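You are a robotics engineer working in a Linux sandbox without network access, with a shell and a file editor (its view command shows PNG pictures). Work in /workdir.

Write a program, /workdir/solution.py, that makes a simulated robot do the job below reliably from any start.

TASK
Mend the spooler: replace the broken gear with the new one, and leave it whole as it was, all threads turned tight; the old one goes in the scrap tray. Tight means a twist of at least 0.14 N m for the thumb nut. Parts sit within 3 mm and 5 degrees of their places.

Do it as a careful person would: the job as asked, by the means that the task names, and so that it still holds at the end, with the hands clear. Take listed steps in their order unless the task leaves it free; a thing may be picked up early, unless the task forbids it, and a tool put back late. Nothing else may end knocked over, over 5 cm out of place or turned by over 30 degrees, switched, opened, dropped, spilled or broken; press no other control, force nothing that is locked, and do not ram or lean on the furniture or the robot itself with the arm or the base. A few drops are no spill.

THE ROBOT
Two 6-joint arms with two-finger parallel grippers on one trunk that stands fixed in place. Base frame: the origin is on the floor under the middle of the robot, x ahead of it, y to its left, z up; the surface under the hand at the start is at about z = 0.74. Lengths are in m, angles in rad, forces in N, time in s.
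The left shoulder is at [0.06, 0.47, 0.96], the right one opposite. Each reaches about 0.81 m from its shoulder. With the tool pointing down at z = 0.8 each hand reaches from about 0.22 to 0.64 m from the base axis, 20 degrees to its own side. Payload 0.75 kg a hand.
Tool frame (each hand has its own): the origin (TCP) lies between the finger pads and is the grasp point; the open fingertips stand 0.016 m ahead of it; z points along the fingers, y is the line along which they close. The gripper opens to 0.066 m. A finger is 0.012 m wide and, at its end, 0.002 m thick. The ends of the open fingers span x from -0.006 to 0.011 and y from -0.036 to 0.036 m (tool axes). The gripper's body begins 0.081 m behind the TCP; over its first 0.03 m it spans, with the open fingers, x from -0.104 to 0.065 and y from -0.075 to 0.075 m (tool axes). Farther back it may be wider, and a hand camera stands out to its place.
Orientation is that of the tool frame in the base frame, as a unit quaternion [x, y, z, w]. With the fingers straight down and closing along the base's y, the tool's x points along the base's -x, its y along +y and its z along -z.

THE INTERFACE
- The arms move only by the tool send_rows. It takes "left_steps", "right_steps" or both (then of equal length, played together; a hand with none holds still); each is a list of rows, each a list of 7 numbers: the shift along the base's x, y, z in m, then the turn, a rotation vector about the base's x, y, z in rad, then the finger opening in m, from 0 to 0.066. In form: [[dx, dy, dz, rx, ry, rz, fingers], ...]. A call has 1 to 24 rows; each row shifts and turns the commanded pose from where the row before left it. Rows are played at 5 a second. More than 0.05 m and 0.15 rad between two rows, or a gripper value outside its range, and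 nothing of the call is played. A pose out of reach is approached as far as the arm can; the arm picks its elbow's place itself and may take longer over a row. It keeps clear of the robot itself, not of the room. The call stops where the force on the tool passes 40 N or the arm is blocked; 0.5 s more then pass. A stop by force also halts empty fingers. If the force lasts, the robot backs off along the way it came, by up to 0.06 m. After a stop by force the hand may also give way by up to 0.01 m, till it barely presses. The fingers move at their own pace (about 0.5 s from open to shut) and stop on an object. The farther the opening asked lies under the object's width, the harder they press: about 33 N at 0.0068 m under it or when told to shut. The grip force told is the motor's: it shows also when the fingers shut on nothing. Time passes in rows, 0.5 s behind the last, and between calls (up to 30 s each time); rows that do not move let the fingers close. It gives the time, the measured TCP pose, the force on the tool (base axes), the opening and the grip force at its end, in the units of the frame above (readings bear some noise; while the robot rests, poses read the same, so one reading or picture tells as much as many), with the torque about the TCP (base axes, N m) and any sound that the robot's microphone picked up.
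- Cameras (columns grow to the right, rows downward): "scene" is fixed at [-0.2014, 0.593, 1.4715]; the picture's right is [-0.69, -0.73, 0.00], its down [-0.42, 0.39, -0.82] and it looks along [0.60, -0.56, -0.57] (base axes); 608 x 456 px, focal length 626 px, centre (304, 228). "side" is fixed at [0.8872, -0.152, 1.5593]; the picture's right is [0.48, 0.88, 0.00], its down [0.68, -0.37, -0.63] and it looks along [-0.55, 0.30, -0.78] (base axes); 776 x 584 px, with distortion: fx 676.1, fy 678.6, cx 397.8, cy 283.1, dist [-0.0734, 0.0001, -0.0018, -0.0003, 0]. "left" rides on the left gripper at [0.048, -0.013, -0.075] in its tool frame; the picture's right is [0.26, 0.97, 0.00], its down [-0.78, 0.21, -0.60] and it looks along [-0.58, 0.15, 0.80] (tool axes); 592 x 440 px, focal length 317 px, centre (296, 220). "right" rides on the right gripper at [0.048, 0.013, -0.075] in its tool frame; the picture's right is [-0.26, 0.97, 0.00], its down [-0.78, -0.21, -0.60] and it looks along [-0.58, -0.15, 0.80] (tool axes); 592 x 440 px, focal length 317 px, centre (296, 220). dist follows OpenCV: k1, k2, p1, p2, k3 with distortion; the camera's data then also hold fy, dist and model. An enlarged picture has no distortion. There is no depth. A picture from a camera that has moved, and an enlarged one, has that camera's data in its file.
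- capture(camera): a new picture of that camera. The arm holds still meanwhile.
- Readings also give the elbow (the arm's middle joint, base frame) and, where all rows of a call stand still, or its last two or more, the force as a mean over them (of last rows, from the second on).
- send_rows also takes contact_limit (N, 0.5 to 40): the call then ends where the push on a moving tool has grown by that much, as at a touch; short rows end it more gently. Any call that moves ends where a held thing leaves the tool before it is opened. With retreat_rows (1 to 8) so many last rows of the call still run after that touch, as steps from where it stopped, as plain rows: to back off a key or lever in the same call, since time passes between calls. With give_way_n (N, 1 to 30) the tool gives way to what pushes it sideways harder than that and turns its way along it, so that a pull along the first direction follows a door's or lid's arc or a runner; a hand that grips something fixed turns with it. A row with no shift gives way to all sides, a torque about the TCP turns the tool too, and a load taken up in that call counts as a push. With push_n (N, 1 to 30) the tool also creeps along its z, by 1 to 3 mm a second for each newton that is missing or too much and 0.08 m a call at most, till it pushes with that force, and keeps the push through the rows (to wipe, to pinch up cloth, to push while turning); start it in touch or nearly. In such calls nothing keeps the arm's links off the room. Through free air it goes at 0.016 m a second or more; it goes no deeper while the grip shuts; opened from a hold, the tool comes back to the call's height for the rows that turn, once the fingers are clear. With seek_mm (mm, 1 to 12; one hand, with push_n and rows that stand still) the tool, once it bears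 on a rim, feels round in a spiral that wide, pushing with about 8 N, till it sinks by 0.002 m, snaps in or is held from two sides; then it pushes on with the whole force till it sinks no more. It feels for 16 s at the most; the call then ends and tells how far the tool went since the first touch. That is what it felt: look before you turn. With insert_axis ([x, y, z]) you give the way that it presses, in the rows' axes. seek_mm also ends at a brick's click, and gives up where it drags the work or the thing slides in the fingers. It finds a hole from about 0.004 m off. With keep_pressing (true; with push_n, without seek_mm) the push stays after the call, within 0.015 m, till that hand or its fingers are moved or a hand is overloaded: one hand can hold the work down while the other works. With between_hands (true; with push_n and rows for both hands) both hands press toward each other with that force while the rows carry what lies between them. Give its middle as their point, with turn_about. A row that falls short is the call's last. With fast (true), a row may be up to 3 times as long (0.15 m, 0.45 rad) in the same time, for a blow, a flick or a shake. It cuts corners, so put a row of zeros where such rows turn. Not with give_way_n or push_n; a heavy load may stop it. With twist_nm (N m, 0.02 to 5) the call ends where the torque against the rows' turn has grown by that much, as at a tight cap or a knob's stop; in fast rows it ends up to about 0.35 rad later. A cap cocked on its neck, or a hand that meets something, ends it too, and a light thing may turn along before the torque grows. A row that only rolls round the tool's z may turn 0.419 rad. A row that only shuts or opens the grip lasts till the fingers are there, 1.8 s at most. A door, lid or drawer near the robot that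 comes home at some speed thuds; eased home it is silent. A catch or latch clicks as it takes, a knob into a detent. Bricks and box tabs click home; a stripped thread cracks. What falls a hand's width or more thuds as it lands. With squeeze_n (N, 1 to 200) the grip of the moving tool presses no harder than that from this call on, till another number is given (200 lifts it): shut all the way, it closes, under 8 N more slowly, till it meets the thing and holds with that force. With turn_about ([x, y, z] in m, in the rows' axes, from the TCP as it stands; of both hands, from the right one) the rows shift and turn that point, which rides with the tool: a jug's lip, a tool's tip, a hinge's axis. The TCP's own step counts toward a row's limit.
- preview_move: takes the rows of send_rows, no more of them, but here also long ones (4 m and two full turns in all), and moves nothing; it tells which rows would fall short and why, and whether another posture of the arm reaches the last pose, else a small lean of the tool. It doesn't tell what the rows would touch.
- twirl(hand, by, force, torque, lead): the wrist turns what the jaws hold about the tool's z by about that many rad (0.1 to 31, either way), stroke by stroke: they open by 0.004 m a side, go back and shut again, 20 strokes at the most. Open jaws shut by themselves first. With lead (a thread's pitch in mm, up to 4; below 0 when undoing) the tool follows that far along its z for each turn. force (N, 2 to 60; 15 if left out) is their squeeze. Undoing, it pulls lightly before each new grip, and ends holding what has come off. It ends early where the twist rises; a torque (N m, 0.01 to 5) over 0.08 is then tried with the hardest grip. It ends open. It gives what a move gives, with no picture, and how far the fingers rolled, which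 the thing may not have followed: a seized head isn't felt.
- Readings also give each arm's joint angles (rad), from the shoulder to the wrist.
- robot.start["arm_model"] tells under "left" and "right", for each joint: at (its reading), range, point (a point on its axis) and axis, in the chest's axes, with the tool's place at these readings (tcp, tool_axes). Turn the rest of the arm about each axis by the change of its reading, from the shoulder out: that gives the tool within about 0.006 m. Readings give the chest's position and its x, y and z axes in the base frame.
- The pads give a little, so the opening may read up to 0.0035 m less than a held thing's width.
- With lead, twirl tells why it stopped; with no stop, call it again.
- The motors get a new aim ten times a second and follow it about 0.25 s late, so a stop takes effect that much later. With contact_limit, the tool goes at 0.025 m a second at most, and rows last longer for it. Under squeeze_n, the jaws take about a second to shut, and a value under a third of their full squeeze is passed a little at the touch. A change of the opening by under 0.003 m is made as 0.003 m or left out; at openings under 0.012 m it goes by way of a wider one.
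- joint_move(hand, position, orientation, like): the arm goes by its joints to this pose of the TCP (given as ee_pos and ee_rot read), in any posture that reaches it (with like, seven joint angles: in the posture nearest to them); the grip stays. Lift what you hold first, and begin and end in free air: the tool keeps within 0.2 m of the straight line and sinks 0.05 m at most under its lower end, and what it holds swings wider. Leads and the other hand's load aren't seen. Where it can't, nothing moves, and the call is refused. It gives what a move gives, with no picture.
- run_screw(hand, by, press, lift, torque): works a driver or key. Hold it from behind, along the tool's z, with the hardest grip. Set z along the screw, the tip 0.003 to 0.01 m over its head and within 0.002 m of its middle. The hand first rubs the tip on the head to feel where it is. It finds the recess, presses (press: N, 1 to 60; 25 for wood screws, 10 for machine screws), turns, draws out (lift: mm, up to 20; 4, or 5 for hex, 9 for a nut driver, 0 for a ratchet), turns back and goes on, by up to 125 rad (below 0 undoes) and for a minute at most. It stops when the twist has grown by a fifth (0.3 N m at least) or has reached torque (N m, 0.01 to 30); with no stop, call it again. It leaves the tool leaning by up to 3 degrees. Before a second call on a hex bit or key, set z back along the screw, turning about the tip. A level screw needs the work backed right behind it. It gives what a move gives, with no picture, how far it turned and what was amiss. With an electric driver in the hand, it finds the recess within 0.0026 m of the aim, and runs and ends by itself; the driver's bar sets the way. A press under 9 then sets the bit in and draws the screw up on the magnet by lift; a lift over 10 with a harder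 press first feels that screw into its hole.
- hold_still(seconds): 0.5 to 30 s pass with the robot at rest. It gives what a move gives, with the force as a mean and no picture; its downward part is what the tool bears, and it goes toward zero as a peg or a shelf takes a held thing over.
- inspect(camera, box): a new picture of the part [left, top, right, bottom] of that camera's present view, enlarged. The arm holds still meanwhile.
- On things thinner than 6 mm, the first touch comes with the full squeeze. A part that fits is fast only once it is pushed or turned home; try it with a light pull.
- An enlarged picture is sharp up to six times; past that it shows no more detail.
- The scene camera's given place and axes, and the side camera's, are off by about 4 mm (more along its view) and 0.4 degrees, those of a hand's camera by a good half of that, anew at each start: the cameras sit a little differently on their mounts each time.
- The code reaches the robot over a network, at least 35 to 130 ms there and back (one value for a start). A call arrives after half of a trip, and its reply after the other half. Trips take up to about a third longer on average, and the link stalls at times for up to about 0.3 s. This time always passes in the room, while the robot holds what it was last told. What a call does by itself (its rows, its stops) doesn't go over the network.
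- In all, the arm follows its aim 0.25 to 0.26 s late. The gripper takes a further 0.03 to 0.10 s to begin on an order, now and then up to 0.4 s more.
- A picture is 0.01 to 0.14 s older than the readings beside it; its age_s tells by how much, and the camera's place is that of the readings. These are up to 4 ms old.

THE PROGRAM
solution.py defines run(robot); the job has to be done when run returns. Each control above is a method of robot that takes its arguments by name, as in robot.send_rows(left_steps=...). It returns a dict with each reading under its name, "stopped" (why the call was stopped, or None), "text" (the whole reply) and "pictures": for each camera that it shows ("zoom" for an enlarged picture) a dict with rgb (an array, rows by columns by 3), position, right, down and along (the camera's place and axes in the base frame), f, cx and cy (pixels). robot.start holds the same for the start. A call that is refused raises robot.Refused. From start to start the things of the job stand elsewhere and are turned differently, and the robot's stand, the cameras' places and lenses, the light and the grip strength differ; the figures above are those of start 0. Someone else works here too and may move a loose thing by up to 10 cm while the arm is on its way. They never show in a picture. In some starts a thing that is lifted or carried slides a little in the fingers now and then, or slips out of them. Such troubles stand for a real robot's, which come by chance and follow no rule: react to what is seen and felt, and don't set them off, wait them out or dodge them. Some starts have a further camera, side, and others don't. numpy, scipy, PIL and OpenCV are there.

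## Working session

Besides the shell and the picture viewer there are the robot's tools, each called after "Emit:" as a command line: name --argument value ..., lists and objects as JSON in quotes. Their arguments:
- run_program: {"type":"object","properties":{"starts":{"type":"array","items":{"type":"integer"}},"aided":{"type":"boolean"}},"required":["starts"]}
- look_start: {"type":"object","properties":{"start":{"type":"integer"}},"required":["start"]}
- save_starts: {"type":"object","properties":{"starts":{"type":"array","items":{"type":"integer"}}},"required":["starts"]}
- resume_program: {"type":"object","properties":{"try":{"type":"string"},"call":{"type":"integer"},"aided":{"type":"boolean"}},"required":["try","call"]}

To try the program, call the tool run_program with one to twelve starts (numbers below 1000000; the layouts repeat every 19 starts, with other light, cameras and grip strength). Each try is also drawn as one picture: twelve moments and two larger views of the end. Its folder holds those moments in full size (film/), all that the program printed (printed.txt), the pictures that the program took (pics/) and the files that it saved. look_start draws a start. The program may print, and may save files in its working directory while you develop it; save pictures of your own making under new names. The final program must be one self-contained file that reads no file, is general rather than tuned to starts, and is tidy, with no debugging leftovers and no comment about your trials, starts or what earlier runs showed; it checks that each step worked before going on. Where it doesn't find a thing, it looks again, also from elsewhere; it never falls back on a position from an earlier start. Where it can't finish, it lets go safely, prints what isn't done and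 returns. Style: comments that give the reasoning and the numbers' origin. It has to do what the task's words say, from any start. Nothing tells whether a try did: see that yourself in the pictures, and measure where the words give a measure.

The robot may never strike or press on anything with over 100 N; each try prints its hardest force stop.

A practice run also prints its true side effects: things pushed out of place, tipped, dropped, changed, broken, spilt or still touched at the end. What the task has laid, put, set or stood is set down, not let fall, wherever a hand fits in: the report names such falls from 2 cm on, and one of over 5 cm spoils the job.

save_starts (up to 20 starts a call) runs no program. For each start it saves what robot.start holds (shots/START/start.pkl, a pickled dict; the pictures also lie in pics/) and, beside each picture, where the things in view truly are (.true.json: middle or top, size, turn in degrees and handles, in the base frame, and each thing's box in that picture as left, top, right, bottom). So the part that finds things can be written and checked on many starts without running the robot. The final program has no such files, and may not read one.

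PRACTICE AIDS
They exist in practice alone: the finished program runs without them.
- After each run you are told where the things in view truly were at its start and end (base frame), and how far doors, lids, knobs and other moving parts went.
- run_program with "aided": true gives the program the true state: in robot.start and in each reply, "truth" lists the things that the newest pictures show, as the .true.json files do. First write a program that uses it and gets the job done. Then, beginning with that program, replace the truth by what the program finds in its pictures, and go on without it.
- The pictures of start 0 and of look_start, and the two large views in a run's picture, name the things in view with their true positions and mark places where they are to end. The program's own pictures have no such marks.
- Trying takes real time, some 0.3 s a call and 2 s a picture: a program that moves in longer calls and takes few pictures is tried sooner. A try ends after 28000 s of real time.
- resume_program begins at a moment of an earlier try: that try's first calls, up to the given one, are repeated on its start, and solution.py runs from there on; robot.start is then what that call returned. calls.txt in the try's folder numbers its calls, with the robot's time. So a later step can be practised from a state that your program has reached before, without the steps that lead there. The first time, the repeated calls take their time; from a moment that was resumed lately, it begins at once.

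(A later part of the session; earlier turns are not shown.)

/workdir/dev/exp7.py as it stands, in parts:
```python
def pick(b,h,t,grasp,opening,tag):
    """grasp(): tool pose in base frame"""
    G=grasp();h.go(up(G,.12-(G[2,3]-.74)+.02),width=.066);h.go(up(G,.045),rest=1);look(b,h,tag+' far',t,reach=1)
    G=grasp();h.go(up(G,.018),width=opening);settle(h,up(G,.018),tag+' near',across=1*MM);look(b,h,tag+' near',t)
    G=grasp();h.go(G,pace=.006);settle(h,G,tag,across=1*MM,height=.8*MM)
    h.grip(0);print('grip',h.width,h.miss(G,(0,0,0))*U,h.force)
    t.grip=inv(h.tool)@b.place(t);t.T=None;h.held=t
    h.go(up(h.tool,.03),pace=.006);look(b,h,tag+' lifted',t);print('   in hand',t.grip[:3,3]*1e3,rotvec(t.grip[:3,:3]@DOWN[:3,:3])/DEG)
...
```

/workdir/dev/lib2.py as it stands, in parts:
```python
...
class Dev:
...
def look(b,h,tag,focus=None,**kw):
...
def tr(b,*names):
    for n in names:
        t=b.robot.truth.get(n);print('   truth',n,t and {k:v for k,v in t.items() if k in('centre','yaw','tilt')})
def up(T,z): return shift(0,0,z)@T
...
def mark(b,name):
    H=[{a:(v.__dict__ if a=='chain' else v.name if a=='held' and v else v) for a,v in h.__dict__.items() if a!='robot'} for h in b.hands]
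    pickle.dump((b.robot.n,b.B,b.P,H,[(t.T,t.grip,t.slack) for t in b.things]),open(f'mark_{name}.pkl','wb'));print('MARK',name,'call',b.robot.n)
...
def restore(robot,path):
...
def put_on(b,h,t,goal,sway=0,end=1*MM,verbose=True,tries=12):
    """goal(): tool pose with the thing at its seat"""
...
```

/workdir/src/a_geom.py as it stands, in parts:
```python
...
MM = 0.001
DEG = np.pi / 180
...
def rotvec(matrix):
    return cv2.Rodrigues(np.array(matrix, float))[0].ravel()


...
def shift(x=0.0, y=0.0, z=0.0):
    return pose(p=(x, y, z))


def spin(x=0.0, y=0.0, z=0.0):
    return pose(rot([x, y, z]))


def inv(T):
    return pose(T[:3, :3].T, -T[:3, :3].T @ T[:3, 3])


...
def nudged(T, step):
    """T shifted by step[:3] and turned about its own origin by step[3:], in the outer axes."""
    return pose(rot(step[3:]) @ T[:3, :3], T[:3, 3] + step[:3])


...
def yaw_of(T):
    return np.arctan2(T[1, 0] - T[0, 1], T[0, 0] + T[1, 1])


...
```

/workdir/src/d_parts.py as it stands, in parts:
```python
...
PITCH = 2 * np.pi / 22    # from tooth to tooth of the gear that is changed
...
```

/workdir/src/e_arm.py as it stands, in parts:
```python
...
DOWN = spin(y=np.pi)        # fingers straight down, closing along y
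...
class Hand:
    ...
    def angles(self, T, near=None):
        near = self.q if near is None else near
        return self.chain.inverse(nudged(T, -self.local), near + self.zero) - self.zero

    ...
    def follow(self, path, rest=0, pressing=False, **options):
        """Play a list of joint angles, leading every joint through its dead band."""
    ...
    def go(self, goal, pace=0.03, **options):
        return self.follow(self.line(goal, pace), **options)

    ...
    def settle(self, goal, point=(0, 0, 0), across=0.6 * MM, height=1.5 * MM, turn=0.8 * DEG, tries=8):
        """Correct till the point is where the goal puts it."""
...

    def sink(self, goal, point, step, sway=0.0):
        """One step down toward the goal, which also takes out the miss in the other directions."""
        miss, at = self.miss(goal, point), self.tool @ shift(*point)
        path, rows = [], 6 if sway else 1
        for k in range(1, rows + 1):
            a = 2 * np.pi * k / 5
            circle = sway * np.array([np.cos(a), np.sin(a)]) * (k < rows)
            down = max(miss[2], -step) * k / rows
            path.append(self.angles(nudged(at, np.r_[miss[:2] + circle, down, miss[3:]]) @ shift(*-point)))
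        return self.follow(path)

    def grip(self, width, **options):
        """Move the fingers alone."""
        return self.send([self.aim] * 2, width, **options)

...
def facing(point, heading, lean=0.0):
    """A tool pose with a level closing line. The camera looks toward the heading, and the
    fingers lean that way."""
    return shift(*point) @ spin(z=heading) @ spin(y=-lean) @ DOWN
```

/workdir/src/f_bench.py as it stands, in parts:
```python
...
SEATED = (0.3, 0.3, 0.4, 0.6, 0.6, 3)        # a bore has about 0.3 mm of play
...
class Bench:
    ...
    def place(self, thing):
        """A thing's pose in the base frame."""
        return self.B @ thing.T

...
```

```bash
cd /workdir; cat src/f_bench.py dev/lib2.py dev/exp9.py dev/build.sh
```

```text
# ---------------------------------------------------------------- what is known of the bench

# How far a thing may be from its noted pose: along and about x, y, z (mm, degrees).
HINGED = (0.15, 0.15, 0.15, 0.3, 0.3, 2)     # the two gears that stay
SEATED = (0.3, 0.3, 0.4, 0.6, 0.6, 3)        # a bore has about 0.3 mm of play
LYING = (4, 4, 0.3, 0.4, 0.4, 6)
FREE = (4, 4, 4, 4, 4, 6)
HELD = (2, 0.5, 2, 1, 4, 3)                  # in the tool's axes: the pads fix y, and little else


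def doubt_from(slack, axes):
    return doubt_of(np.multiply(slack[:3], MM), np.multiply(slack[3:], DEG), axes)


class Thing:
    """T is its pose in the bench frame, or None while it is lost or held."""

    def __init__(self, name, mesh, seat=None, slack=SEATED, **traits):
        self.name, self.mesh, self.seat, self.T, self.slack = name, mesh, seat, seat, slack
        self.middle = (mesh.low + mesh.high) / 2
        self.radius = norm(mesh.high - mesh.low) / 2
        self.grip = None    # its pose in the tool frame while it is held
        self.__dict__.update(traits)


class Bench:
    """The spooler's pose B, the things round it, and the hands' errors. A Kalman filter holds
    B and, for each hand, six joint offsets and a small rest that fades as the hand moves on."""

    REST = np.repeat([0.6 * MM, 0.2 * DEG], 3) ** 2

    def __init__(self, robot):
        self.robot = robot
        self.hands = [Hand(robot, "left"), Hand(robot, "right")]
        self.B = shift(z=0.74)
        self.P = np.zeros((30, 30))
        self.P[:6, :6] = np.diag(np.array([0.02, 0.02, 0.004, 0.1 * DEG, 0.1 * DEG, 2 * DEG]) ** 2)
        for hand, slot in zip(self.hands, (6, 18)):
            hand.joint_slots, hand.rest_slots = slice(slot, slot + 6), slice(slot + 6, slot + 12)
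            hand.looked_from = hand.tool
            # The task tells of 2 to 6 degrees at the fingertips, but only some millimetres.
            J = hand.chain.forward(hand.q)[1][:3]
            self.P[hand.joint_slots, hand.joint_slots] = np.linalg.inv(
                np.diag((np.array([1, 1, 1.5, 3, 3, 3]) * DEG) ** -2) + J.T @ J / (5 * MM) ** 2)
            self.P[hand.rest_slots, hand.rest_slots] = np.diag(self.REST)

        stubs = np.where(np.isin(np.arange(22), [20, 21, 0, 1, 9, 10, 11, 12, 13]), -1.3, 2.05)
        axle = shift(z=16 * MM)
        self.plate = Thing("spooler", plate(), np.eye(4))
        self.wheels = [Thing("crank gear", wheel(36, 10), shift(y=CRANK_Y * MM) @ axle, HINGED),
                       Thing("spindle gear", wheel(16, 8), shift(y=SPINDLE_Y * MM) @ axle, HINGED)]
        self.old = Thing("broken gear", idler("grey", stubs), axle)
        self.new = Thing("new gear", idler("orange"), axle, LYING)
        self.cover = Thing("cover", cover(), shift(z=30 * MM))
        self.nut = Thing("thumb nut", nut(), shift(z=36 * MM))
        self.crank = Thing("crank", crank(), shift(0, CRANK_Y * MM, 38 * MM))
        self.cone = Thing("cone", cone(), shift(0, SPINDLE_Y * MM, 38 * MM))
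        self.tray = Thing("scrap tray", tray(), None, LYING)
        self.new.T = None
        self.things = [*self.wheels, self.old, self.new, self.cover, self.nut, self.crank, self.cone, self.tray]

    def place(self, thing):
        """A thing's pose in the base frame."""
        return self.B @ thing.T

    @staticmethod
    def own_fingers(hand):
        return [(fingers(hand.width) + knuckles(hand.width)).moved(inv(hand.mount))]

    @staticmethod
    def find_mount(hand):
        """Each camera sits a few mm off its told place; its own fingers show by how much."""
        view, T = hand.picture(), inv(hand.mount)
        guess = Guess(fingers(hand.width), inv(hand.told_mount), doubt_of(3 * MM, 0.3 * DEG), start=T)
        fit([view], [guess], [knuckles(hand.width).moved(T)], -T[:3, 2], (16, 8, 4, 2, 2))
        hand.mount = inv(guess.T)
        return guess.support > 0.5

    def expectation(self, hand):
        """How the filter's state nudges the spooler's pose in this hand's camera."""
        moved, rest = gap(hand.tool, hand.looked_from), hand.rest_slots
        keep = np.exp(-norm(moved[:3]) / 0.1 - norm(moved[3:]) / 0.8)
        hand.looked_from, hand.local = hand.tool, hand.local * keep
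        self.P[rest] *= keep
        self.P[:, rest] *= keep
        self.P[rest, rest] += np.diag(self.REST) * (1 - 0.9 * keep ** 2)
        H = np.zeros((6, 30))
        H[:, :6] = np.kron(np.eye(2), hand.camera[:3, :3].T)
        H[:, rest] = -H[:, :6] @ lever(self.B[:3, 3] - hand.tool[:3, 3])
        H[:, hand.joint_slots] = H[:, rest] @ hand.chain.forward(hand.q + hand.zero)[1]
        return H

    def learn(self, H, guess):
        S = H @ self.P @ H.T
        gain = self.P @ H.T @ np.linalg.inv(S)
        step = gain @ gap(guess.T, guess.prior)
        self.P -= gain @ (S - guess.covariance) @ gain.T
        self.B = nudged(self.B, step[:6])
        for hand in self.hands:
            hand.zero = hand.zero + step[hand.joint_slots]
            hand.local = hand.local + step[hand.rest_slots]

    def look(self, hand, focus=None, reach=0):
        """Take a picture, and an enlarged one of the thing in focus; fit all that should show."""
        views = [hand.picture()]
        H = self.expectation(hand)
        T0, around = inv(hand.camera) @ self.B, self.own_fingers(hand)
        guesses = {self.plate: Guess(self.plate.mesh, T0, np.linalg.inv(H @ self.P @ H.T))}
        for thing in self.things:
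            if thing is hand.held:
                T = inv(hand.mount)
                guesses[thing] = Guess(thing.mesh, T @ thing.grip, doubt_from(HELD, T[:3, :3]))
            elif thing.T is not None:
                guesses[thing] = Guess(thing.mesh, T0 @ thing.T, doubt_from(thing.slack, T0[:3, :3]), True)
        if focus is not None and focus.radius < 0.035:
            middle = apply(guesses[focus].T, focus.middle)
            half = np.array([1.35, 1]) * (focus.radius + 4 * MM) / middle[2] * views[0].f
            centre = np.clip(views[0].project(middle), half, views[0].size - half)
            views.append(hand.picture([int(v) for v in (*(centre - half), *(centre + half))]))
        fit(views, list(guesses.values()), around, T0[:3, 2], (10, 6, 4, 2, 2) if reach else (6, 3, 2))
        self.learn(H, guesses[self.plate])
        T0 = guesses[self.plate].T
        for thing, guess in guesses.items():
            if guess.support > 0.25 and guess.count > 20 and thing is not self.plate:
                if thing is hand.held:
                    thing.grip = hand.mount @ guess.T
                elif thing.slack in (LYING, FREE):
                    thing.T = inv(T0) @ guess.T
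        return views, guesses
import pickle,time,glob
np.set_printoptions(precision=2,suppress=True,linewidth=220)
U=np.array([1e3,1e3,1e3,57.3,57.3,57.3])
class Dev:
    def __init__(s,robot): s.r=robot;s.n=0;s.start=robot.start;s.Refused=robot.Refused;s.truth={t['name']:t for t in robot.start.get('truth',[])}
    def __getattr__(s,k):
        f=getattr(s.r,k)
        def g(**kw):
            s.n+=1;r=f(**kw)
            s.truth.update({t['name']:t for t in r.get('truth',[])})
            if "out of reach" in r.get("text",""): print("   [%d] short:"%s.n,re.search("out of reach.*",r["text"])[0][:150])
            if r.get('stopped'): print('   [%d] stopped:'%s.n,r['stopped'][:90])
            return r
        return g
def drawfit(view,guesses,gamma=0.8,text=''):
    im=np.ascontiguousarray(np.uint8(255*(view.rgb[...,::-1]/255.)**gamma))
    for g in guesses:
        for o in g.outlines:
            if o.view is not view: continue
            _,px,_=o.placed(g.T)
            w=o.misses(g.T,1.5*view.blur)[1] if hasattr(o,'found') else np.ones(len(px))
            for p,v in list(zip(px,w))[::2]:
                cv2.circle(im,tuple(np.int32(p*16)),12,(0,255,0) if v>0.4 else (255,0,255),-1,cv2.LINE_AA,4)
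    cv2.putText(im,text,(5,im.shape[0]-8),0,.55,(0,255,255),2)
    return im
def look(b,h,tag,focus=None,**kw):
    V,G=b.look(h,focus,**kw);n=b.robot.n
    p=G[b.plate]
    print('[%d] look'%n,tag,'plate %.2f/%d'%(p.support,p.count),gap(p.T,p.prior)*U,'|',' '.join('%s %.2f/%d'%(t.name.split()[0],g.support,g.count) for t,g in G.items() if g.shown>20 and t is not b.plate))
    if focus is not None:
        g=G[focus];R=np.kron(np.eye(2),(h.mount if h.held is focus else inv(p.T))[:3,:3])
        print('      focus',focus.name,R@gap(g.T,g.prior if h.held is focus else p.T@inv(p.prior)@g.prior)*U,'sd',np.sqrt(np.diag(R@g.covariance@R.T))*U)
    for k,v in enumerate(V): cv2.imwrite('f%04d_%d.jpg'%(n,k),drawfit(v,G.values(),text=f'{n} {tag}'))
    return V,G
def tr(b,*names):
    for n in names:
        t=b.robot.truth.get(n);print('   truth',n,t and {k:v for k,v in t.items() if k in('centre','yaw','tilt')})
def up(T,z): return shift(0,0,z)@T
def settle(h,T,tag,point=(0,0,0),**kw):
    n=h.robot.n;ok=h.settle(T,point,**kw);print('settle',tag,ok,h.robot.n-n,h.miss(T,point)*U)
def mark(b,name):
    H=[{a:(v.__dict__ if a=='chain' else v.name if a=='held' and v else v) for a,v in h.__dict__.items() if a!='robot'} for h in b.hands]
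    pickle.dump((b.robot.n,b.B,b.P,H,[(t.T,t.grip,t.slack) for t in b.things]),open(f'mark_{name}.pkl','wb'));print('MARK',name,'call',b.robot.n)
def blank(robot):
    st=pickle.load(open('/workdir/shots/8/start.pkl','rb'));robot.start,keep=st,robot.start;b=Bench(robot);robot.start=keep;return b
def restore(robot,path):
    b=blank(robot);robot.n,b.B,b.P,H,TT=pickle.load(open(path,'rb'))
    for t,v in zip(b.things,TT): t.T,t.grip,t.slack=v
    for h,d in zip(b.hands,H):
        for a,v in d.items():
            if a=='chain': h.chain.__dict__.update(v)
            elif a=='held' and v: h.held=[t for t in b.things if t.name==v][0]
            else: setattr(h,a,v)
    return b
def restore_old(robot,path):
    b=blank(robot);robot.n,d,H=pickle.load(open(path,'rb'));b.B=d['B'];b.P=d['P']
    for h in b.hands:
        for a,v in H[h.side].items():
            if a=='chain': h.chain.__dict__.update(v)
            elif a!='robot': setattr(h,a,v)
    return b

def put_on(b,h,t,goal,sway=0,end=1*MM,verbose=True,tries=12):
    """goal(): tool pose with the thing at its seat"""
    n0=b.robot.n
    for attempt in range(tries):
        pt=t.grip[:3,3];G=goal();stalls=0;bias=h.bias.copy()
        while stalls<2:
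            z0=-h.miss(G,pt)[2]
            if stalls==0: keep=bias;bias=h.bias.copy()
            h.sink(up(G,-.002),pt,2*MM,sway);m=-h.miss(G,pt)
            if verbose: print('    ',m*U,'F',h.force)
            if m[2]<end: print('  IN after',attempt+1,'pecks',b.robot.n-n0,'calls');return True
            stalls=stalls+1 if z0-m[2]<.6*MM else 0
        print('  blocked',m*U,h.force);h.bias=keep
        h.go(up(G,m[2]+.004),pressing=True)
        if attempt%3==2: look(b,h,'again',t)
        h.settle(up(goal(),m[2]+.003),t.grip[:3,3],tries=2,height=2*MM)
    return False
def run(robot):
    robot=Dev(robot);b=restore(robot,'/workdir/runs/020_start8/mark_gear.pkl');h=b.hands[0];t=b.new
    h.told_mount[:3,3]=[.0477,-.01245,-.07443];h.pictures=8
    goal=lambda:b.B@shift(z=.016)@spin(z=round((-90*DEG-(yaw_of(inv(t.grip)@DOWN)))/PITCH)*PITCH)@inv(t.grip)
    for k in range(20):
        h.go(up(goal(),.030))
        if k%5==0: look(b,h,'hover',t)
        h.go(up(goal(),.020),pace=.004);print('--- sway',k%2)
        put_on(b,h,t,goal,sway=k%2*1.2*MM,end=.011,verbose=k<4)
        h.go(up(goal(),.022),pace=.005,pressing=True)
    look(b,h,'hover',t);h.go(up(goal(),.020),pace=.004)
    put_on(b,h,t,goal);look(b,h,'seated',t);tr(b,'new gear')
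    h.grip(.05);h.held=None;t.T=t.seat;t.slack=FREE;h.go(up(h.tool,.03),pace=.005);look(b,h,'let go',t);print(t.T[:3,3]*1e3);tr(b,'new gear');t.slack=SEATED
    h.go(up(h.tool,.06));mark(b,'geared')
#!/bin/bash
# usage: build.sh files...  -> solution.py
cd /workdir; cat "$@" > solution.py; python3 -c "import ast;ast.parse(open('solution.py').read())"
```

```bash
cd /workdir; cat dev/exp7.py dev/exp4.py dev/exp5.py; sed -n 1,200p dev/exp3.py | head -130; ls runs
```

```text
def pick(b,h,t,grasp,opening,tag):
    """grasp(): tool pose in base frame"""
    G=grasp();h.go(up(G,.12-(G[2,3]-.74)+.02),width=.066);h.go(up(G,.045),rest=1);look(b,h,tag+' far',t,reach=1)
    G=grasp();h.go(up(G,.018),width=opening);settle(h,up(G,.018),tag+' near',across=1*MM);look(b,h,tag+' near',t)
    G=grasp();h.go(G,pace=.006);settle(h,G,tag,across=1*MM,height=.8*MM)
    h.grip(0);print('grip',h.width,h.miss(G,(0,0,0))*U,h.force)
    t.grip=inv(h.tool)@b.place(t);t.T=None;h.held=t
    h.go(up(h.tool,.03),pace=.006);look(b,h,tag+' lifted',t);print('   in hand',t.grip[:3,3]*1e3,rotvec(t.grip[:3,:3]@DOWN[:3,:3])/DEG)
def run(robot):
    robot=Dev(robot);b=restore_old(robot,'/workdir/runs/014_start8/mark_bare.pkl');h=b.hands[0]
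    def put(t,x,y,yaw,tilt=0): t.T=shift(x-.37,y-.064,0)@spin(z=yaw*DEG);t.slack=LYING
    put(b.new,.225,.051,-61+90+8);put(b.nut,.279,.108,0);put(b.cover,.392,.340,0);put(b.cone,.261,-.035,0);put(b.tray,.249,.304,25);b.old.T=None
    b.crank.T=shift(-.09,.110+.0108,0)@spin(x=-18*DEG)@shift(y=-.0108);b.crank.slack=FREE
    look(b,h,'start')
    t=b.new
    def grasp():
        T=b.place(t);hd=-180*DEG+wrap(yaw_of(T),PITCH)
        return facing(apply(T,[0,0,.018]),hd)@shift(x=-.003)
    pick(b,h,t,grasp,.060,'new')
    h.go(up(h.tool,.06))
    goal=lambda z:b.B@shift(z=z)@spin(z=round((-90*DEG-(yaw_of(inv(t.grip)@DOWN)))/PITCH)*PITCH)@inv(t.grip)
    h.go(goal(.08));h.go(goal(.05));look(b,h,'over',t);settle(h,goal(.049),'over',t.grip[:3,3]);look(b,h,'over',t)
    mark(b,'gear')
    pt=t.grip[:3,3]
    for off in ((0,0),(1,0),(0,1.5),(-2,0)):
        O=shift(off[0]*MM,off[1]*MM,0)
        settle(h,O@goal(.034),'hover',pt);look(b,h,'hover',t);pt=t.grip[:3,3];settle(h,O@goal(.033),'hover',pt)
        for z in (30,27,24,21,18,15,12):
            h.go(O@goal(z*MM),pressing=True);print(off,z,-h.miss(goal(.016),pt)*U,h.force,h.width)
        look(b,h,'down',t);tr(b,'new gear')
        h.go(goal(.036),pace=.005,pressing=True)
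def run(robot):
    robot=Dev(robot);rig,h=begin(robot);P=lambda x,y,z:apply(rig.B,np.array([x,y,z])*MM)
    M=m_all(P0);base=m_base(P0)
    crank=m_crank(P0).moved(shift(0,.058,.038));nut=m_nut(P0).moved(shift(0,0,.036))
    hd=radial(h,P(0,-38,0))
    G=facing(P(0,-38,126),hd);h.go(up(G,.04),width=.05);settle(h,up(G,.04),'pre cone');rig.look(h,M,'pre cone')
    G=facing(P(0,-38,126),hd);h.go(G,pace=.01);settle(h,G,'cone')
    h.grip(0);h.go(up(G,.04),pace=.005)
    D=facing(P(-110,-100,126-38),hd);h.go(up(D,.078));setdown(rig,h,D,'cone');h.grip(.05);h.go(up(D,.05),pace=.01)
    h.go(up(D,.10));G=facing(P(0,58,44+16),-90*DEG)
    h.go(up(G,.13));h.go(up(G,.06),width=.045);settle(h,up(G,.06),'pre crank');rig.look(h,base+crank+nut,'pre crank')
    G=facing(P(0,58,44+16),-90*DEG);h.go(G,pace=.01);settle(h,G,'crank')
    h.grip(0);h.go(up(G,.04),pace=.005)
    D=facing(P(-90,110,60-38),-90*DEG);h.go(up(D,.078));setdown(rig,h,D,'crank');h.grip(.045);h.go(up(D,.12),pace=.02)
    hd=-130*DEG
    G=facing(P(0,0,55),hd);h.go(up(G,.08),width=.034);h.go(up(G,.025),width=.034);settle(h,up(G,.025),'pre nut');rig.look(h,base+nut,'pre nut')
    G=facing(P(0,0,55),hd);h.go(G,pace=.01);settle(h,G,'nut');rig.look(h,base+nut,'at nut')
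    G=facing(P(0,0,55),hd);settle(h,G,'nut')
    rig.mark('nut')
    def st(tag,r): print(tag,'%.1f'%r['time_s'],gap(h.tool,G)*U,'F',h.force,'tw %.3f'%h.twist,'w',h.width,r['left_grasp_force'],'lag6 %.3f'%(h.aimed()-h.q)[5])
    st('grip',h.grip(0))
    for k in range(8): st('step',h.roll(-.04))
    st('roll',h.roll(-np.pi+.32))
    for k in range(14):
        z0=h.tool[2,3];a=h.aim
        if k>=9:
            st('pull',h.go(up(h.tool,.004),pressing=True))
            if h.tool[2,3]-z0>.0025: print('off');break
            st('back',h.send([a]))
        st('open',h.grip(.03));st('ret',h.roll(np.pi));rig.keep(h,h.picture(),f'tw{k}');tr(rig,'thumb nut')
        st('grip',h.grip(0));st('roll',h.roll(-np.pi))
    h.go(up(h.tool,.02),pace=.005);rig.keep(h,h.picture(),f'off');tr(rig,'thumb nut')
    rig.mark('undone')
def run(robot):
    robot=Dev(robot);rig=restore(robot,'/workdir/runs/013_start8/mark_undone.pkl');h=rig.hands['left'];P=lambda x,y,z:apply(rig.B,np.array([x,y,z])*MM)
    base=m_base(P0)
    h.go(facing(P(0,0,100),-50*DEG));h.go(facing(P(0,0,100),-50*DEG),rest=1);rig.look(h,base,'nut held');rig.zoom(h,apply(h.tool,[0,0,.012]),.05,'nut held z')
    D=facing(P(-90,40,13.5),-60*DEG);h.go(up(D,.086));setdown(rig,h,D,'nut');h.grip(.035);h.go(up(D,.04),pace=.01);rig.keep(h,h.picture(),'nut down');tr(rig,'thumb nut')
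    rig.zoom(h,P(-90,40,6),.05,'nut down z')
    h.go(up(D,.10),width=.05)
    G=facing(P(0,14,46.5),-90*DEG);h.go(up(G,.07));h.go(up(G,.03));settle(h,up(G,.03),'pre cover');rig.look(h,base,'pre cover');rig.zoom(h,P(0,0,38),.04,'stud z')
    G=facing(P(0,14,46.5),-90*DEG);h.go(G,pace=.01);settle(h,G,'cover');rig.look(h,base,'at cover')
    G=facing(P(0,14,46.5),-90*DEG);settle(h,G,'cover')
    h.grip(0);print('grip',h.width,gap(h.tool,G)*U,h.force);G=h.tool
    for z in (.004,.008,.012,.018,.03):
        h.go(up(G,z),pace=.003,pressing=True);print('lift',z,gap(h.tool,G)*U,h.force,h.width);rig.keep(h,h.picture(),f'cover {z}');tr(rig,'gear cover','crank gear','spindle gear')
    D=facing(P(20,290,16.5),-90*DEG);h.go(up(G,.05));h.go(up(D,.08));rig.keep(h,h.picture(),'cover carried');setdown(rig,h,D,'cover');h.grip(.05);h.go(up(D,.08),pace=.02,width=.066);rig.keep(h,h.picture(),'cover down');tr(rig,'gear cover')
    h.go(facing(P(20,290,120),0));rig.keep(h,h.picture(),'cover down2')
    h.go(facing(P(0,290,150),-45*DEG));rig.keep(h,h.picture(),'cover down3')
    rig.mark('cover')
    G=facing(P(0,0,16.5+17.5),-90*DEG);h.go(up(G,.1));h.go(up(G,.035));settle(h,up(G,.035),'pre old');rig.look(h,base,'pre old');rig.zoom(h,P(0,0,28),.07,'old z')
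    G=facing(P(0,0,16.5+17.5),-90*DEG);h.go(G,pace=.01);settle(h,G,'old');rig.look(h,base,'at old')
    h.grip(0);print('grip',h.width,gap(h.tool,G)*U,h.force);G=h.tool
    for z in (.004,.008,.012,.02,.035):
        h.go(up(G,z),pace=.003,pressing=True);print('lift',z,gap(h.tool,G)*U,h.force,h.width);rig.keep(h,h.picture(),f'old {z}');tr(rig,'broken gear')
    t=robot.truth['scrap tray']['centre'];D=facing([t[0],t[1],.744+.018],-66*DEG);h.go(up(G,.09));h.go(up(D,.10));setdown(rig,h,D,'old');h.grip(.055);h.go(up(D,.08),pace=.02);rig.keep(h,h.picture(),'old down');tr(rig,'broken gear')
    h.go(up(D,.13),width=.066)
    for k,(p,hd,ln) in enumerate([((0,15,120),0,0),((0,-10,90),-45,0),((0,20,80),-90,10),((-20,15,60),0,35),((0,15,130),-130,0),((0,60,90),-20,0),((0,60,70),-90,35)]):
        h.go(facing(P(*p),hd*DEG,ln*DEG),rest=1);rig.look(h,base,f'bare{k}')
        for y in (-45,0,70): rig.zoom(h,P(0,y,30),.09 if y else .06,f'bare{k} z{y}')
    h.go(facing(P(0,0,120),-60*DEG))
    rig.mark('bare')
import pickle,time,glob
np.set_printoptions(precision=2,suppress=True,linewidth=220)
def cross_matrix(v): return np.cross(np.eye(3),v)
class Dev:
    def __init__(s,robot): s.r=robot;s.n=0;s.start=robot.start;s.Refused=robot.Refused;s.truth={t['name']:t for t in robot.start.get('truth',[])}
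    def __getattr__(s,k):
        f=getattr(s.r,k)
        def g(**kw):
            s.n+=1;r=f(**kw)
            s.truth.update({t['name']:t for t in r.get('truth',[])})
            if r.get('stopped'): print('   [%d] stopped:'%s.n,r['stopped'])
            return r
        return g
class Rig:
    LOCAL=np.repeat([0.6*MM,0.2*DEG],3)**2
    def __init__(s,robot,B):
        s.robot=robot;s.hands={h:Hand(robot,h) for h in ('left','right')};s.B=B
        s.P=np.zeros((30,30));s.P[:6,:6]=np.diag(np.array([.02,.02,.004,.1*DEG,.1*DEG,2*DEG])**2)
        s.last={};s.shots=[]
        for h,k in zip(s.hands.values(),(6,18)):
            h.slot=k;J=h.chain.forward(h.q)[1][:3]
            s.P[k:k+6,k:k+6]=np.linalg.inv(np.diag((np.array([1,1,1.5,3,3,3])*DEG)**-2.)+J.T@J/.005**2)
            s.P[k+6:k+12,k+6:k+12]=np.diag(s.LOCAL);h.seen_from=h.tool
    def fingers(s,h): return (m_fingers(PF,h.width)+m_knuckles(h.width)).moved(inv(h.mount))
    def find_mount(s,h):
        v=h.picture();T=inv(h.mount)
        f=Fit([v],m_fingers(PF,h.width),T,inv(h.told_mount),doubt_of(.003,.3*DEG),m_knuckles(h.width).moved(T),-T[:3,2],(16,8,4,2,2))
        h.mount=inv(f.T);print('mount',h.side,gap(h.mount,h.told_mount)*[1e3,1e3,1e3,57,57,57],round(f.support,2))
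    def look(s,h,mesh,tag='',around=None,reach=0):
        v=h.picture();k=h.slot
        moved=gap(h.tool,h.seen_from);keep=np.exp(-norm(moved[:3])/.1-norm(moved[3:])/.8);h.seen_from=h.tool
        L=slice(k+6,k+12);h.local=h.local*keep;s.P[L]*=keep;s.P[:,L]*=keep;s.P[L,L]+=np.diag(s.LOCAL)*(1-keep**2*0.9)
        cam=h.camera;R=np.kron(np.eye(2),cam[:3,:3].T);lever=np.eye(6);lever[:3,3:]=-cross_matrix(s.B[:3,3]-h.tool[:3,3])
        H=np.zeros((6,30));H[:,:6]=R;H[:,L]=-R@lever;H[:,k:k+6]=H[:,L]@h.chain.forward(h.q+h.zero)[1]
        S=H@s.P@H.T;doubt=np.linalg.inv(S);T0=inv(cam)@s.B;T=T0
        ar=s.fingers(h)
        if around is not None: ar=ar+around
        if reach: T,sc=search(v,mesh,T0,reach,ar,T0[:3,2],np.array([-6,-3,0,3,6])*DEG)
        f=Fit([v],mesh,T,T0,doubt,ar,T[:3,2],(10,6,4,2,2) if reach else (5,3,2))
        d=gap(f.T,T0)
        print('look',tag,'sup',round(f.support,2),int(f.count),'innov',d*[1e3,1e3,1e3,57,57,57])
        if f.support>0.3:
            K=s.P@H.T@doubt;x=K@d;s.P-=K@(S-np.linalg.inv(f.information))@K.T
            s.B=nudged(s.B,x[:6])
            for g in s.hands.values(): g.zero=g.zero+x[g.slot:g.slot+6];g.local=g.local+x[g.slot+6:g.slot+12]
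        s.keep(h,v,tag);return v,f
    def keep(s,h,v,tag):
        s.shots.append(dict(tag=tag,side=h.side,pic=dict(rgb=v.rgb,f=v.f,cx=v.centre[0]+.5,cy=v.centre[1]+.5,position=v.camera[:3,3],right=v.camera[:3,0],down=v.camera[:3,1],along=v.camera[:3,2]),
            told=h.camera if v.f<400 else h.tool@h.mount@inv(h.chain.forward(h.q)[0]@h.told_mount)@v.camera,tool=h.tool,mount=h.mount,B=s.B,width=h.width,truth=dict(s.robot.truth),q=h.q))
    def zoom(s,h,P,size,tag):
        v=View(s.shots[-1]['pic']) if 0 else None
        c=apply(inv(h.camera),P);px=c[:2]/c[2]*317.3+[296,220];w=size/c[2]*317.3/2;hh=w*440/592
        px=np.clip(px,[w,hh],[592-w,440-hh])
        s.keep(h,h.picture([int(px[0]-w),int(px[1]-hh),int(px[0]+w),int(px[1]+hh)]),tag)
    def save(s): pickle.dump(s.shots,open('shots.pkl','wb'))
    def mark(s,name):
        r=s.robot;sh=s.shots;s.robot=None;s.shots=[]
        for h in s.hands.values(): h.robot=None
        pickle.dump((r.n,{k:v for k,v in s.__dict__.items() if k!='hands'},{k:{a:(b.__dict__ if a=='chain' else b) for a,b in h.__dict__.items()} for k,h in s.hands.items()}),open(f'mark_{name}.pkl','wb'))
        s.robot=r;s.shots=sh
        for h in s.hands.values(): h.robot=r
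        print('MARK',name,'call',r.n);s.save()
def restore(robot,path):
    n,d,H=pickle.load(open(path,'rb'));s=Rig.__new__(Rig);s.__dict__.update(d);s.robot=robot;robot.n=n;s.hands={}
    for k,hd in H.items():
        h=Hand.__new__(Hand);h.__dict__.update(hd);c=Chain.__new__(Chain);c.__dict__.update(hd['chain']);h.chain=c;h.robot=robot;s.hands[k]=h
    return s
U=[1e3,1e3,1e3,57.3,57.3,57.3]
def radial(h,p): return np.arctan2(p[1]-h.shoulder[1],p[0]-h.shoulder[0])
def settle(h,T,tag,**kw):
    n=h.robot.n;ok=h.settle(T,**kw);print('settle',tag,ok,h.robot.n-n,gap(T,h.tool)*U)
def up(T,z): return shift(0,0,z)@T
def tr(rig,*names):
    for n in names:
        t=rig.robot.truth.get(n);print('   truth',n,t and {k:v for k,v in t.items() if k in('centre','yaw','tilt')})
def begin(robot):
    c=robot.truth['thumb nut']['centre'];rig=Rig(robot,shift(c[0],c[1],.74))
    h=rig.hands['left' if c[1]>0 else 'right'];o=rig.hands['right' if c[1]>0 else 'left'];sg=1 if c[1]>0 else -1
    o.go(facing([.28,-sg*.45,1.0],0))
    M=m_all(P0);P=lambda x,y,z:apply(rig.B,np.array([x,y,z])*MM)
    h.go(facing(P(-40,20,200),0),rest=1);rig.find_mount(h)
    rig.look(h,M,'first',reach=60)
    hd=radial(h,P(0,0,0))
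    h.go(facing(P(-30,20,180),hd,10*DEG),rest=1);rig.look(h,M,'second')
    h.go(facing(P(0,20*sg,170),-sg*90*DEG),rest=1);rig.look(h,M,'third')
    print('zero',h.zero/DEG,'B',gap(rig.B,shift(c[0],c[1],.74))*U)
    return rig,h
def setdown(rig,h,T,tag):
    h.go(up(T,.012));settle(h,up(T,.012),tag,across=2*MM,height=2*MM,turn=1*DEG)
    r=h.go(up(T,-.008),pace=.002,contact_limit=4)
    print('setdown',tag,gap(h.tool,T)*U,h.force,h.width)
def run(robot):
    robot=Dev(robot);rig,h=begin(robot);P=lambda x,y,z:apply(rig.B,np.array([x,y,z])*MM)
    M=m_all(P0);base=m_base(P0)
    crank=m_crank(P0).moved(shift(0,.058,.038));nut=m_nut(P0).moved(shift(0,0,.036))
    hd=radial(h,P(0,-38,0))
    # cone
    G=facing(P(0,-38,126),hd);h.go(up(G,.04),width=.05);settle(h,up(G,.04),'pre cone');rig.look(h,M,'pre cone')
    G=facing(P(0,-38,126),hd);h.go(G,pace=.01);settle(h,G,'cone');rig.look(h,M,'at cone')
    h.grip(0);print('grip',h.width,gap(h.tool,G)*U,h.force);rig.look(h,M,'cone gripped')
    for z in (.005,.01,.02,.04):
        h.go(up(G,z),pace=.005);print('lift',z,gap(h.tool,G)*U,h.force,h.width)
    cone=lambda: m_cone(P0).moved(inv(h.mount)@inv(G)@rig.B@shift(0,-.038,.038))
    rig.look(h,base+crank+nut,'cone up',cone());tr(rig,'winding cone')
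    D=facing(P(-110,-100,126-38),hd);h.go(up(D,.078));setdown(rig,h,D,'cone');h.grip(.05);h.go(up(D,.05),pace=.01);rig.keep(h,h.picture(),'cone down');tr(rig,'winding cone')
    rig.mark('cone')
    # crank
    h.go(up(D,.10));G=facing(P(0,58,44+16),-90*DEG)
    h.go(up(G,.13));h.go(up(G,.06),width=.045);settle(h,up(G,.06),'pre crank');rig.look(h,base+crank+nut,'pre crank');rig.zoom(h,P(0,-38,45),.07,'spindle')
    G=facing(P(0,58,44+16),-90*DEG);h.go(G,pace=.01);settle(h,G,'crank');rig.look(h,base+crank+nut,'at crank')
    h.grip(0);print('grip',h.width,gap(h.tool,G)*U,h.force)
    for z in (.005,.01,.02,.04):
        h.go(up(G,z),pace=.005);print('lift',z,gap(h.tool,G)*U,h.force,h.width)
    cr=m_crank(P0).moved(inv(h.mount)@inv(G)@rig.B@shift(0,.058,.038))
    rig.look(h,base+nut,'crank up',cr);tr(rig,'spooler crank')
    D=facing(P(-90,70,60-38),-90*DEG);h.go(up(D,.078));setdown(rig,h,D,'crank');h.grip(.045);h.go(up(D,.06),pace=.01);rig.keep(h,h.picture(),'crank down');tr(rig,'spooler crank')
    rig.mark('crank')
    h.go(up(D,.13),width=.066)
    for k,(p,hd,ln) in enumerate([((0,30,110),0,0),((0,0,100),-45,0),((0,20,90),-90,10),((-30,20,80),0,30)]):
        h.go(facing(P(*p),hd*DEG,ln*DEG),rest=1);rig.look(h,base+nut,f'open{k}')
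        for y in (-38,0,58): rig.zoom(h,P(0,y,42),.06,f'open{k} z{y}')
    h.go(facing(P(0,0,110),-45*DEG))
    rig.mark('open')
002_start3
003_start0
004_start1
004_start13
005_start1
006_start1
006_start20
007_start8
008_start1
008_start14
008_start15
008_start4
009_start16
009_start2
009_start27
009_start31
009_start4
009_start8
010_start16
010_start4
010_start8
011_start8
012_start8
013_start8
014_start8
015_start1
015_start3
016_start1
016_start3
017_start8
018_start8
019_start0
020_start8
021_start8
022_start8
023_start8
024_start8
025_start1
025_start3
026_start1
027_start1
028_start8
```

View /workdir/start0/pics/000_side.png

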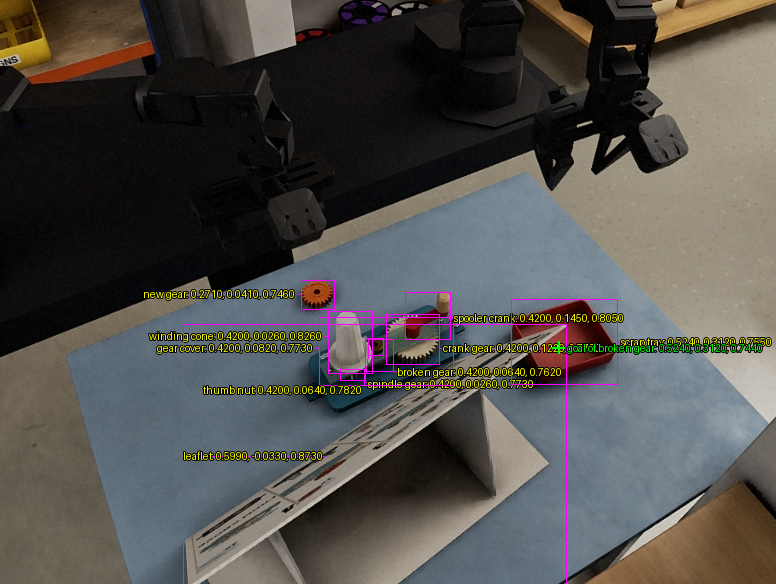

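```bash
cd /workdir; python3 - <<'E'
import re
s=open('src/e_arm.py').read()
a=s.index('    def sink(');b=s.index('    def grip(')
s=s[:a]+'''    def sink(self, goal, point, step):
        """One step down toward the goal, which also takes out the miss in the other directions."""
        miss, at = self.miss(goal, point), self.tool @ shift(*point)
        miss[2] = max(miss[2], -step)
        return self.follow([self.angles(nudged(at, miss) @ shift(*-point))])

'''+s[b:]
open('src/e_arm.py','w').write(s)
s=open('dev/lib2.py').read()
s=s.replace("def put_on(b,h,t,goal,sway=0,","def put_on(b,h,t,goal,").replace("2*MM,sway)","2*MM)")
s+=open('dev/exp7.py').read().split('def run')[0]
open('dev/lib2.py','w').write(s)
E
cat > dev/exp11.py <<'E'
def run(robot):
    robot=Dev(robot);b=restore(robot,'/workdir/runs/020_start8/mark_gear.pkl');h=b.hands[0];t=b.new
    h.told_mount[:3,3]=[.0477,-.01245,-.07443];h.pictures=8
    goal=lambda:b.B@shift(z=.016)@spin(z=round((-90*DEG-(yaw_of(inv(t.grip)@DOWN)))/PITCH)*PITCH)@inv(t.grip)
    h.go(up(goal(),.030));look(b,h,'hover',t);h.go(up(goal(),.020),pace=.004)
    put_on(b,h,t,goal,verbose=False)
    h.grip(.05);h.held=None;t.T=t.seat;t.slack=SEATED;h.go(up(h.tool,.03),pace=.005);h.go(up(h.tool,.06));tr(b,'new gear')
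    t=b.cover
    grasp=lambda:b.place(t)@facing([0,.014,.0165],-90*DEG)
    pick(b,h,t,grasp,.050,'cover');tr(b,'gear cover')
    goal=lambda:b.B@t.seat@inv(t.grip)
    h.go(up(h.tool,.05));h.go(up(goal(),.05));h.go(up(goal(),.028));look(b,h,'over',t);print('   in hand',t.grip[:3,3]*1e3,rotvec(t.grip[:3,:3]@DOWN[:3,:3])/DEG);tr(b,'gear cover')
    settle(h,up(goal(),.024),'over',t.grip[:3,3]);look(b,h,'over',t);print('   in hand',t.grip[:3,3]*1e3,rotvec(t.grip[:3,:3]@DOWN[:3,:3])/DEG);tr(b,'gear cover')
    mark(b,'cover')
    put_on(b,h,t,goal,tries=6);look(b,h,'seated',t);tr(b,'gear cover')
E
dev/build.sh src/*.py dev/lib2.py dev/exp11.py
```

```text
(no output)
```

Emit:
resume_program --try "020_start8" --call 306 --aided true

```text
start 8: the program ran to its end; ended at 373 s after 46 calls; force stops 0; side effects: sp cover is still touched; picture: runs/029_start8/film.png
truly, at the start (base frame, m): crank gear middle [0.37, 0.122, 0.773], turned -90.0 degrees; spindle gear middle [0.37, 0.026, 0.773], turned -90.0 degrees; new gear middle [0.225, 0.051, 0.746], turned -61.0 degrees; gear cover middle [0.37, 0.082, 0.773], turned -90.0 degrees; thumb nut middle [0.37, 0.064, 0.782], turned -90.0 degrees; spooler crank middle [0.37, 0.145, 0.805], turned -90.0 degrees; winding cone middle [0.37, 0.026, 0.826], turned -90.0 degrees; broken gear middle [0.37, 0.064, 0.762], turned -82.0 degrees; scrap tray top [0.244, 0.302, 0.744], turned -66.0 degrees; leaflet middle [0.589, 0.182, 0.873], turned -92.0 degrees; scrap tray middle [0.244, 0.302, 0.755], turned -66.0 degrees
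truly, at the end (base frame, m): crank gear middle [0.37, 0.122, 0.773], turned -89.0 degrees; spindle gear middle [0.37, 0.026, 0.773], turned -90.0 degrees; new gear middle [0.37, 0.064, 0.762], turned 16.0 degrees; gear cover middle [0.37, 0.082, 0.773], turned -90.0 degrees; thumb nut middle [0.279, 0.108, 0.746], turned -70.0 degrees; spooler crank middle [0.28, 0.198, 0.762], turned -91.0 degrees; winding cone middle [0.261, -0.035, 0.788], turned -90.0 degrees; broken gear middle [0.247, 0.302, 0.75], turned -58.0 degrees; scrap tray top [0.249, 0.304, 0.744], turned -65.0 degrees; leaflet middle [0.589, 0.182, 0.873], turned -92.0 degrees; scrap tray middle [0.249, 0.304, 0.755], turned -65.0 degrees
] look cover near plate 0.38/123 [-0.03 -0.1   0.29  0.04  0.01  0.04] | crank 0.57/92 cover 0.08/43
      focus cover [ 0.08 -0.31  0.    0.01 -0.   -0.26] sd [0.21 0.32 0.46 0.37 0.43 0.22]
settle cover True 0 [ 0.16  0.11 -0.23  0.03  0.33  0.15]
grip 0.0328 [ 2.09  0.53  0.28  0.13 -0.06  0.21] [-3.04  0.31  6.79]
[330] look cover lifted plate 0.31/84 [ 0.01 -0.23  0.3   0.05  0.03  0.02] | crank 0.51/112 cover 0.08/44 scrap 0.87/29
      focus cover [-0.7  -0.32  0.52 -0.1   0.97 -1.55] sd [0.22 0.36 0.49 0.99 0.5  0.45]
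   in hand [-13.43   2.16  16.24] [ -0.15   0.05 -90.21]
   truth gear cover {'centre': [0.39, 0.359, 0.773], 'yaw': -90.0, 'tilt': 0}
[334] look over plate 0.51/208 [-0.66 -0.15  0.65  0.07 -0.04 -0.1 ] | crank 0.52/429 spindle 0.26/109 new 0.41/211 cover 0.16/96 thumb 0.51/12
      focus cover [-0.2  -1.12  0.32 -0.42 -0.55  1.15] sd [0.31 0.14 0.42 0.93 0.38 0.18]
   in hand [-13.43   2.16  16.24] [ -0.15   0.05 -90.21]
   truth gear cover {'centre': [0.367, 0.08, 0.801], 'yaw': -90.0, 'tilt': 0}
settle over True 5 [ 0.56 -0.15 -0.11  0.17 -0.26  0.16]
[340] look over plate 0.52/203 [ 0.06 -0.09  0.09  0.03  0.03 -0.03] | crank 0.53/488 spindle 0.29/123 new 0.41/204 cover 0.14/84 thumb 0.58/22
      focus cover [ 0.21 -1.02 -0.02 -0.45 -0.39  1.33] sd [0.33 0.14 0.52 0.92 0.45 0.18]
   in hand [-13.43   2.16  16.24] [ -0.15   0.05 -90.21]
   truth gear cover {'centre': [0.367, 0.081, 0.796], 'yaw': -90.0, 'tilt': 1}
MARK cover call 340
     [ 0.53 -0.56 25.05 -0.27 -0.04 -0.2 ] F [-1.3  2.3  0.3]
     [ 0.98 -1.53 23.7  -0.4  -0.26 -0.08] F [-0.7  1.2  1.7]
     [-0.97 -0.27 21.81  0.    0.1  -0.06] F [-0.4  1.8  0.6]
     [-0.23 -0.48 19.73 -0.01 -0.05  0.12] F [-0.3 -0.1  0.6]
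     [ 0.76 -0.53 18.16 -0.11 -0.15  0.15] F [0.4 0.2 1.3]
     [-0.03  0.52 16.01  0.07  0.03  0.24] F [ 0.7 -0.5  0.5]
     [ 0.03  0.4  15.81  0.03 -0.01  0.1 ] F [-1.5  1.3  5.8]
     [0.87 1.63 9.73 0.48 0.16 0.1 ] F [ 0.2  2.2 -0.2]
     [ 1.31  0.67  4.72 -0.22 -0.22 -0.15] F [ 1.8 -0.6  1.4]
     [ 1.21  1.13  1.67 -0.03 -0.1  -0.02] F [ 1.4 -1.   2.1]
     [ 1.27  1.04  0.93  0.08  0.03 -0.14] F [-0.6  5.1  7.3]
  IN after 1 pecks 11 calls
[352] look seated plate 0.50/160 [-0.44  0.15  0.17 -0.03  0.    0.06] | crank 0.51/500 spindle 0.20/94 new 0.23/92 cover 0.53/283 thumb 0.58/30
      focus cover [-0.67 -1.96  1.48  0.14  0.23 -0.08] sd [0.13 0.09 0.24 0.89 0.25 0.09]
   truth gear cover {'centre': [0.37, 0.082, 0.773], 'yaw': -90.0, 'tilt': 1}
```

```bash
cd /workdir; cat dev/sh.py; dev/py dev/sh.py 029 320 352; ls runs/029_start8/*.jpg
```

```text
import sys,glob,cv2
from plot import grid
run=sorted(glob.glob('/workdir/runs/'+sys.argv[1]+'*'))[-1]
fs=sorted(glob.glob(run+'/f*.jpg'))
if len(sys.argv)>2:
    lo,hi=int(sys.argv[2]),int(sys.argv[3]);fs=[f for f in fs if lo<=int(f.split('/')[-1][1:5])<=hi]
fs=fs[:12]
grid([cv2.imread(f) for f in fs],3 if len(fs)<=9 else 4,'/tmp/v.png');print(len(fs))
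6
runs/029_start8/f0309_0.jpg
runs/029_start8/f0309_1.jpg
runs/029_start8/f0323_0.jpg
runs/029_start8/f0326_0.jpg
runs/029_start8/f0330_0.jpg
runs/029_start8/f0334_0.jpg
runs/029_start8/f0340_0.jpg
runs/029_start8/f0352_0.jpg
```

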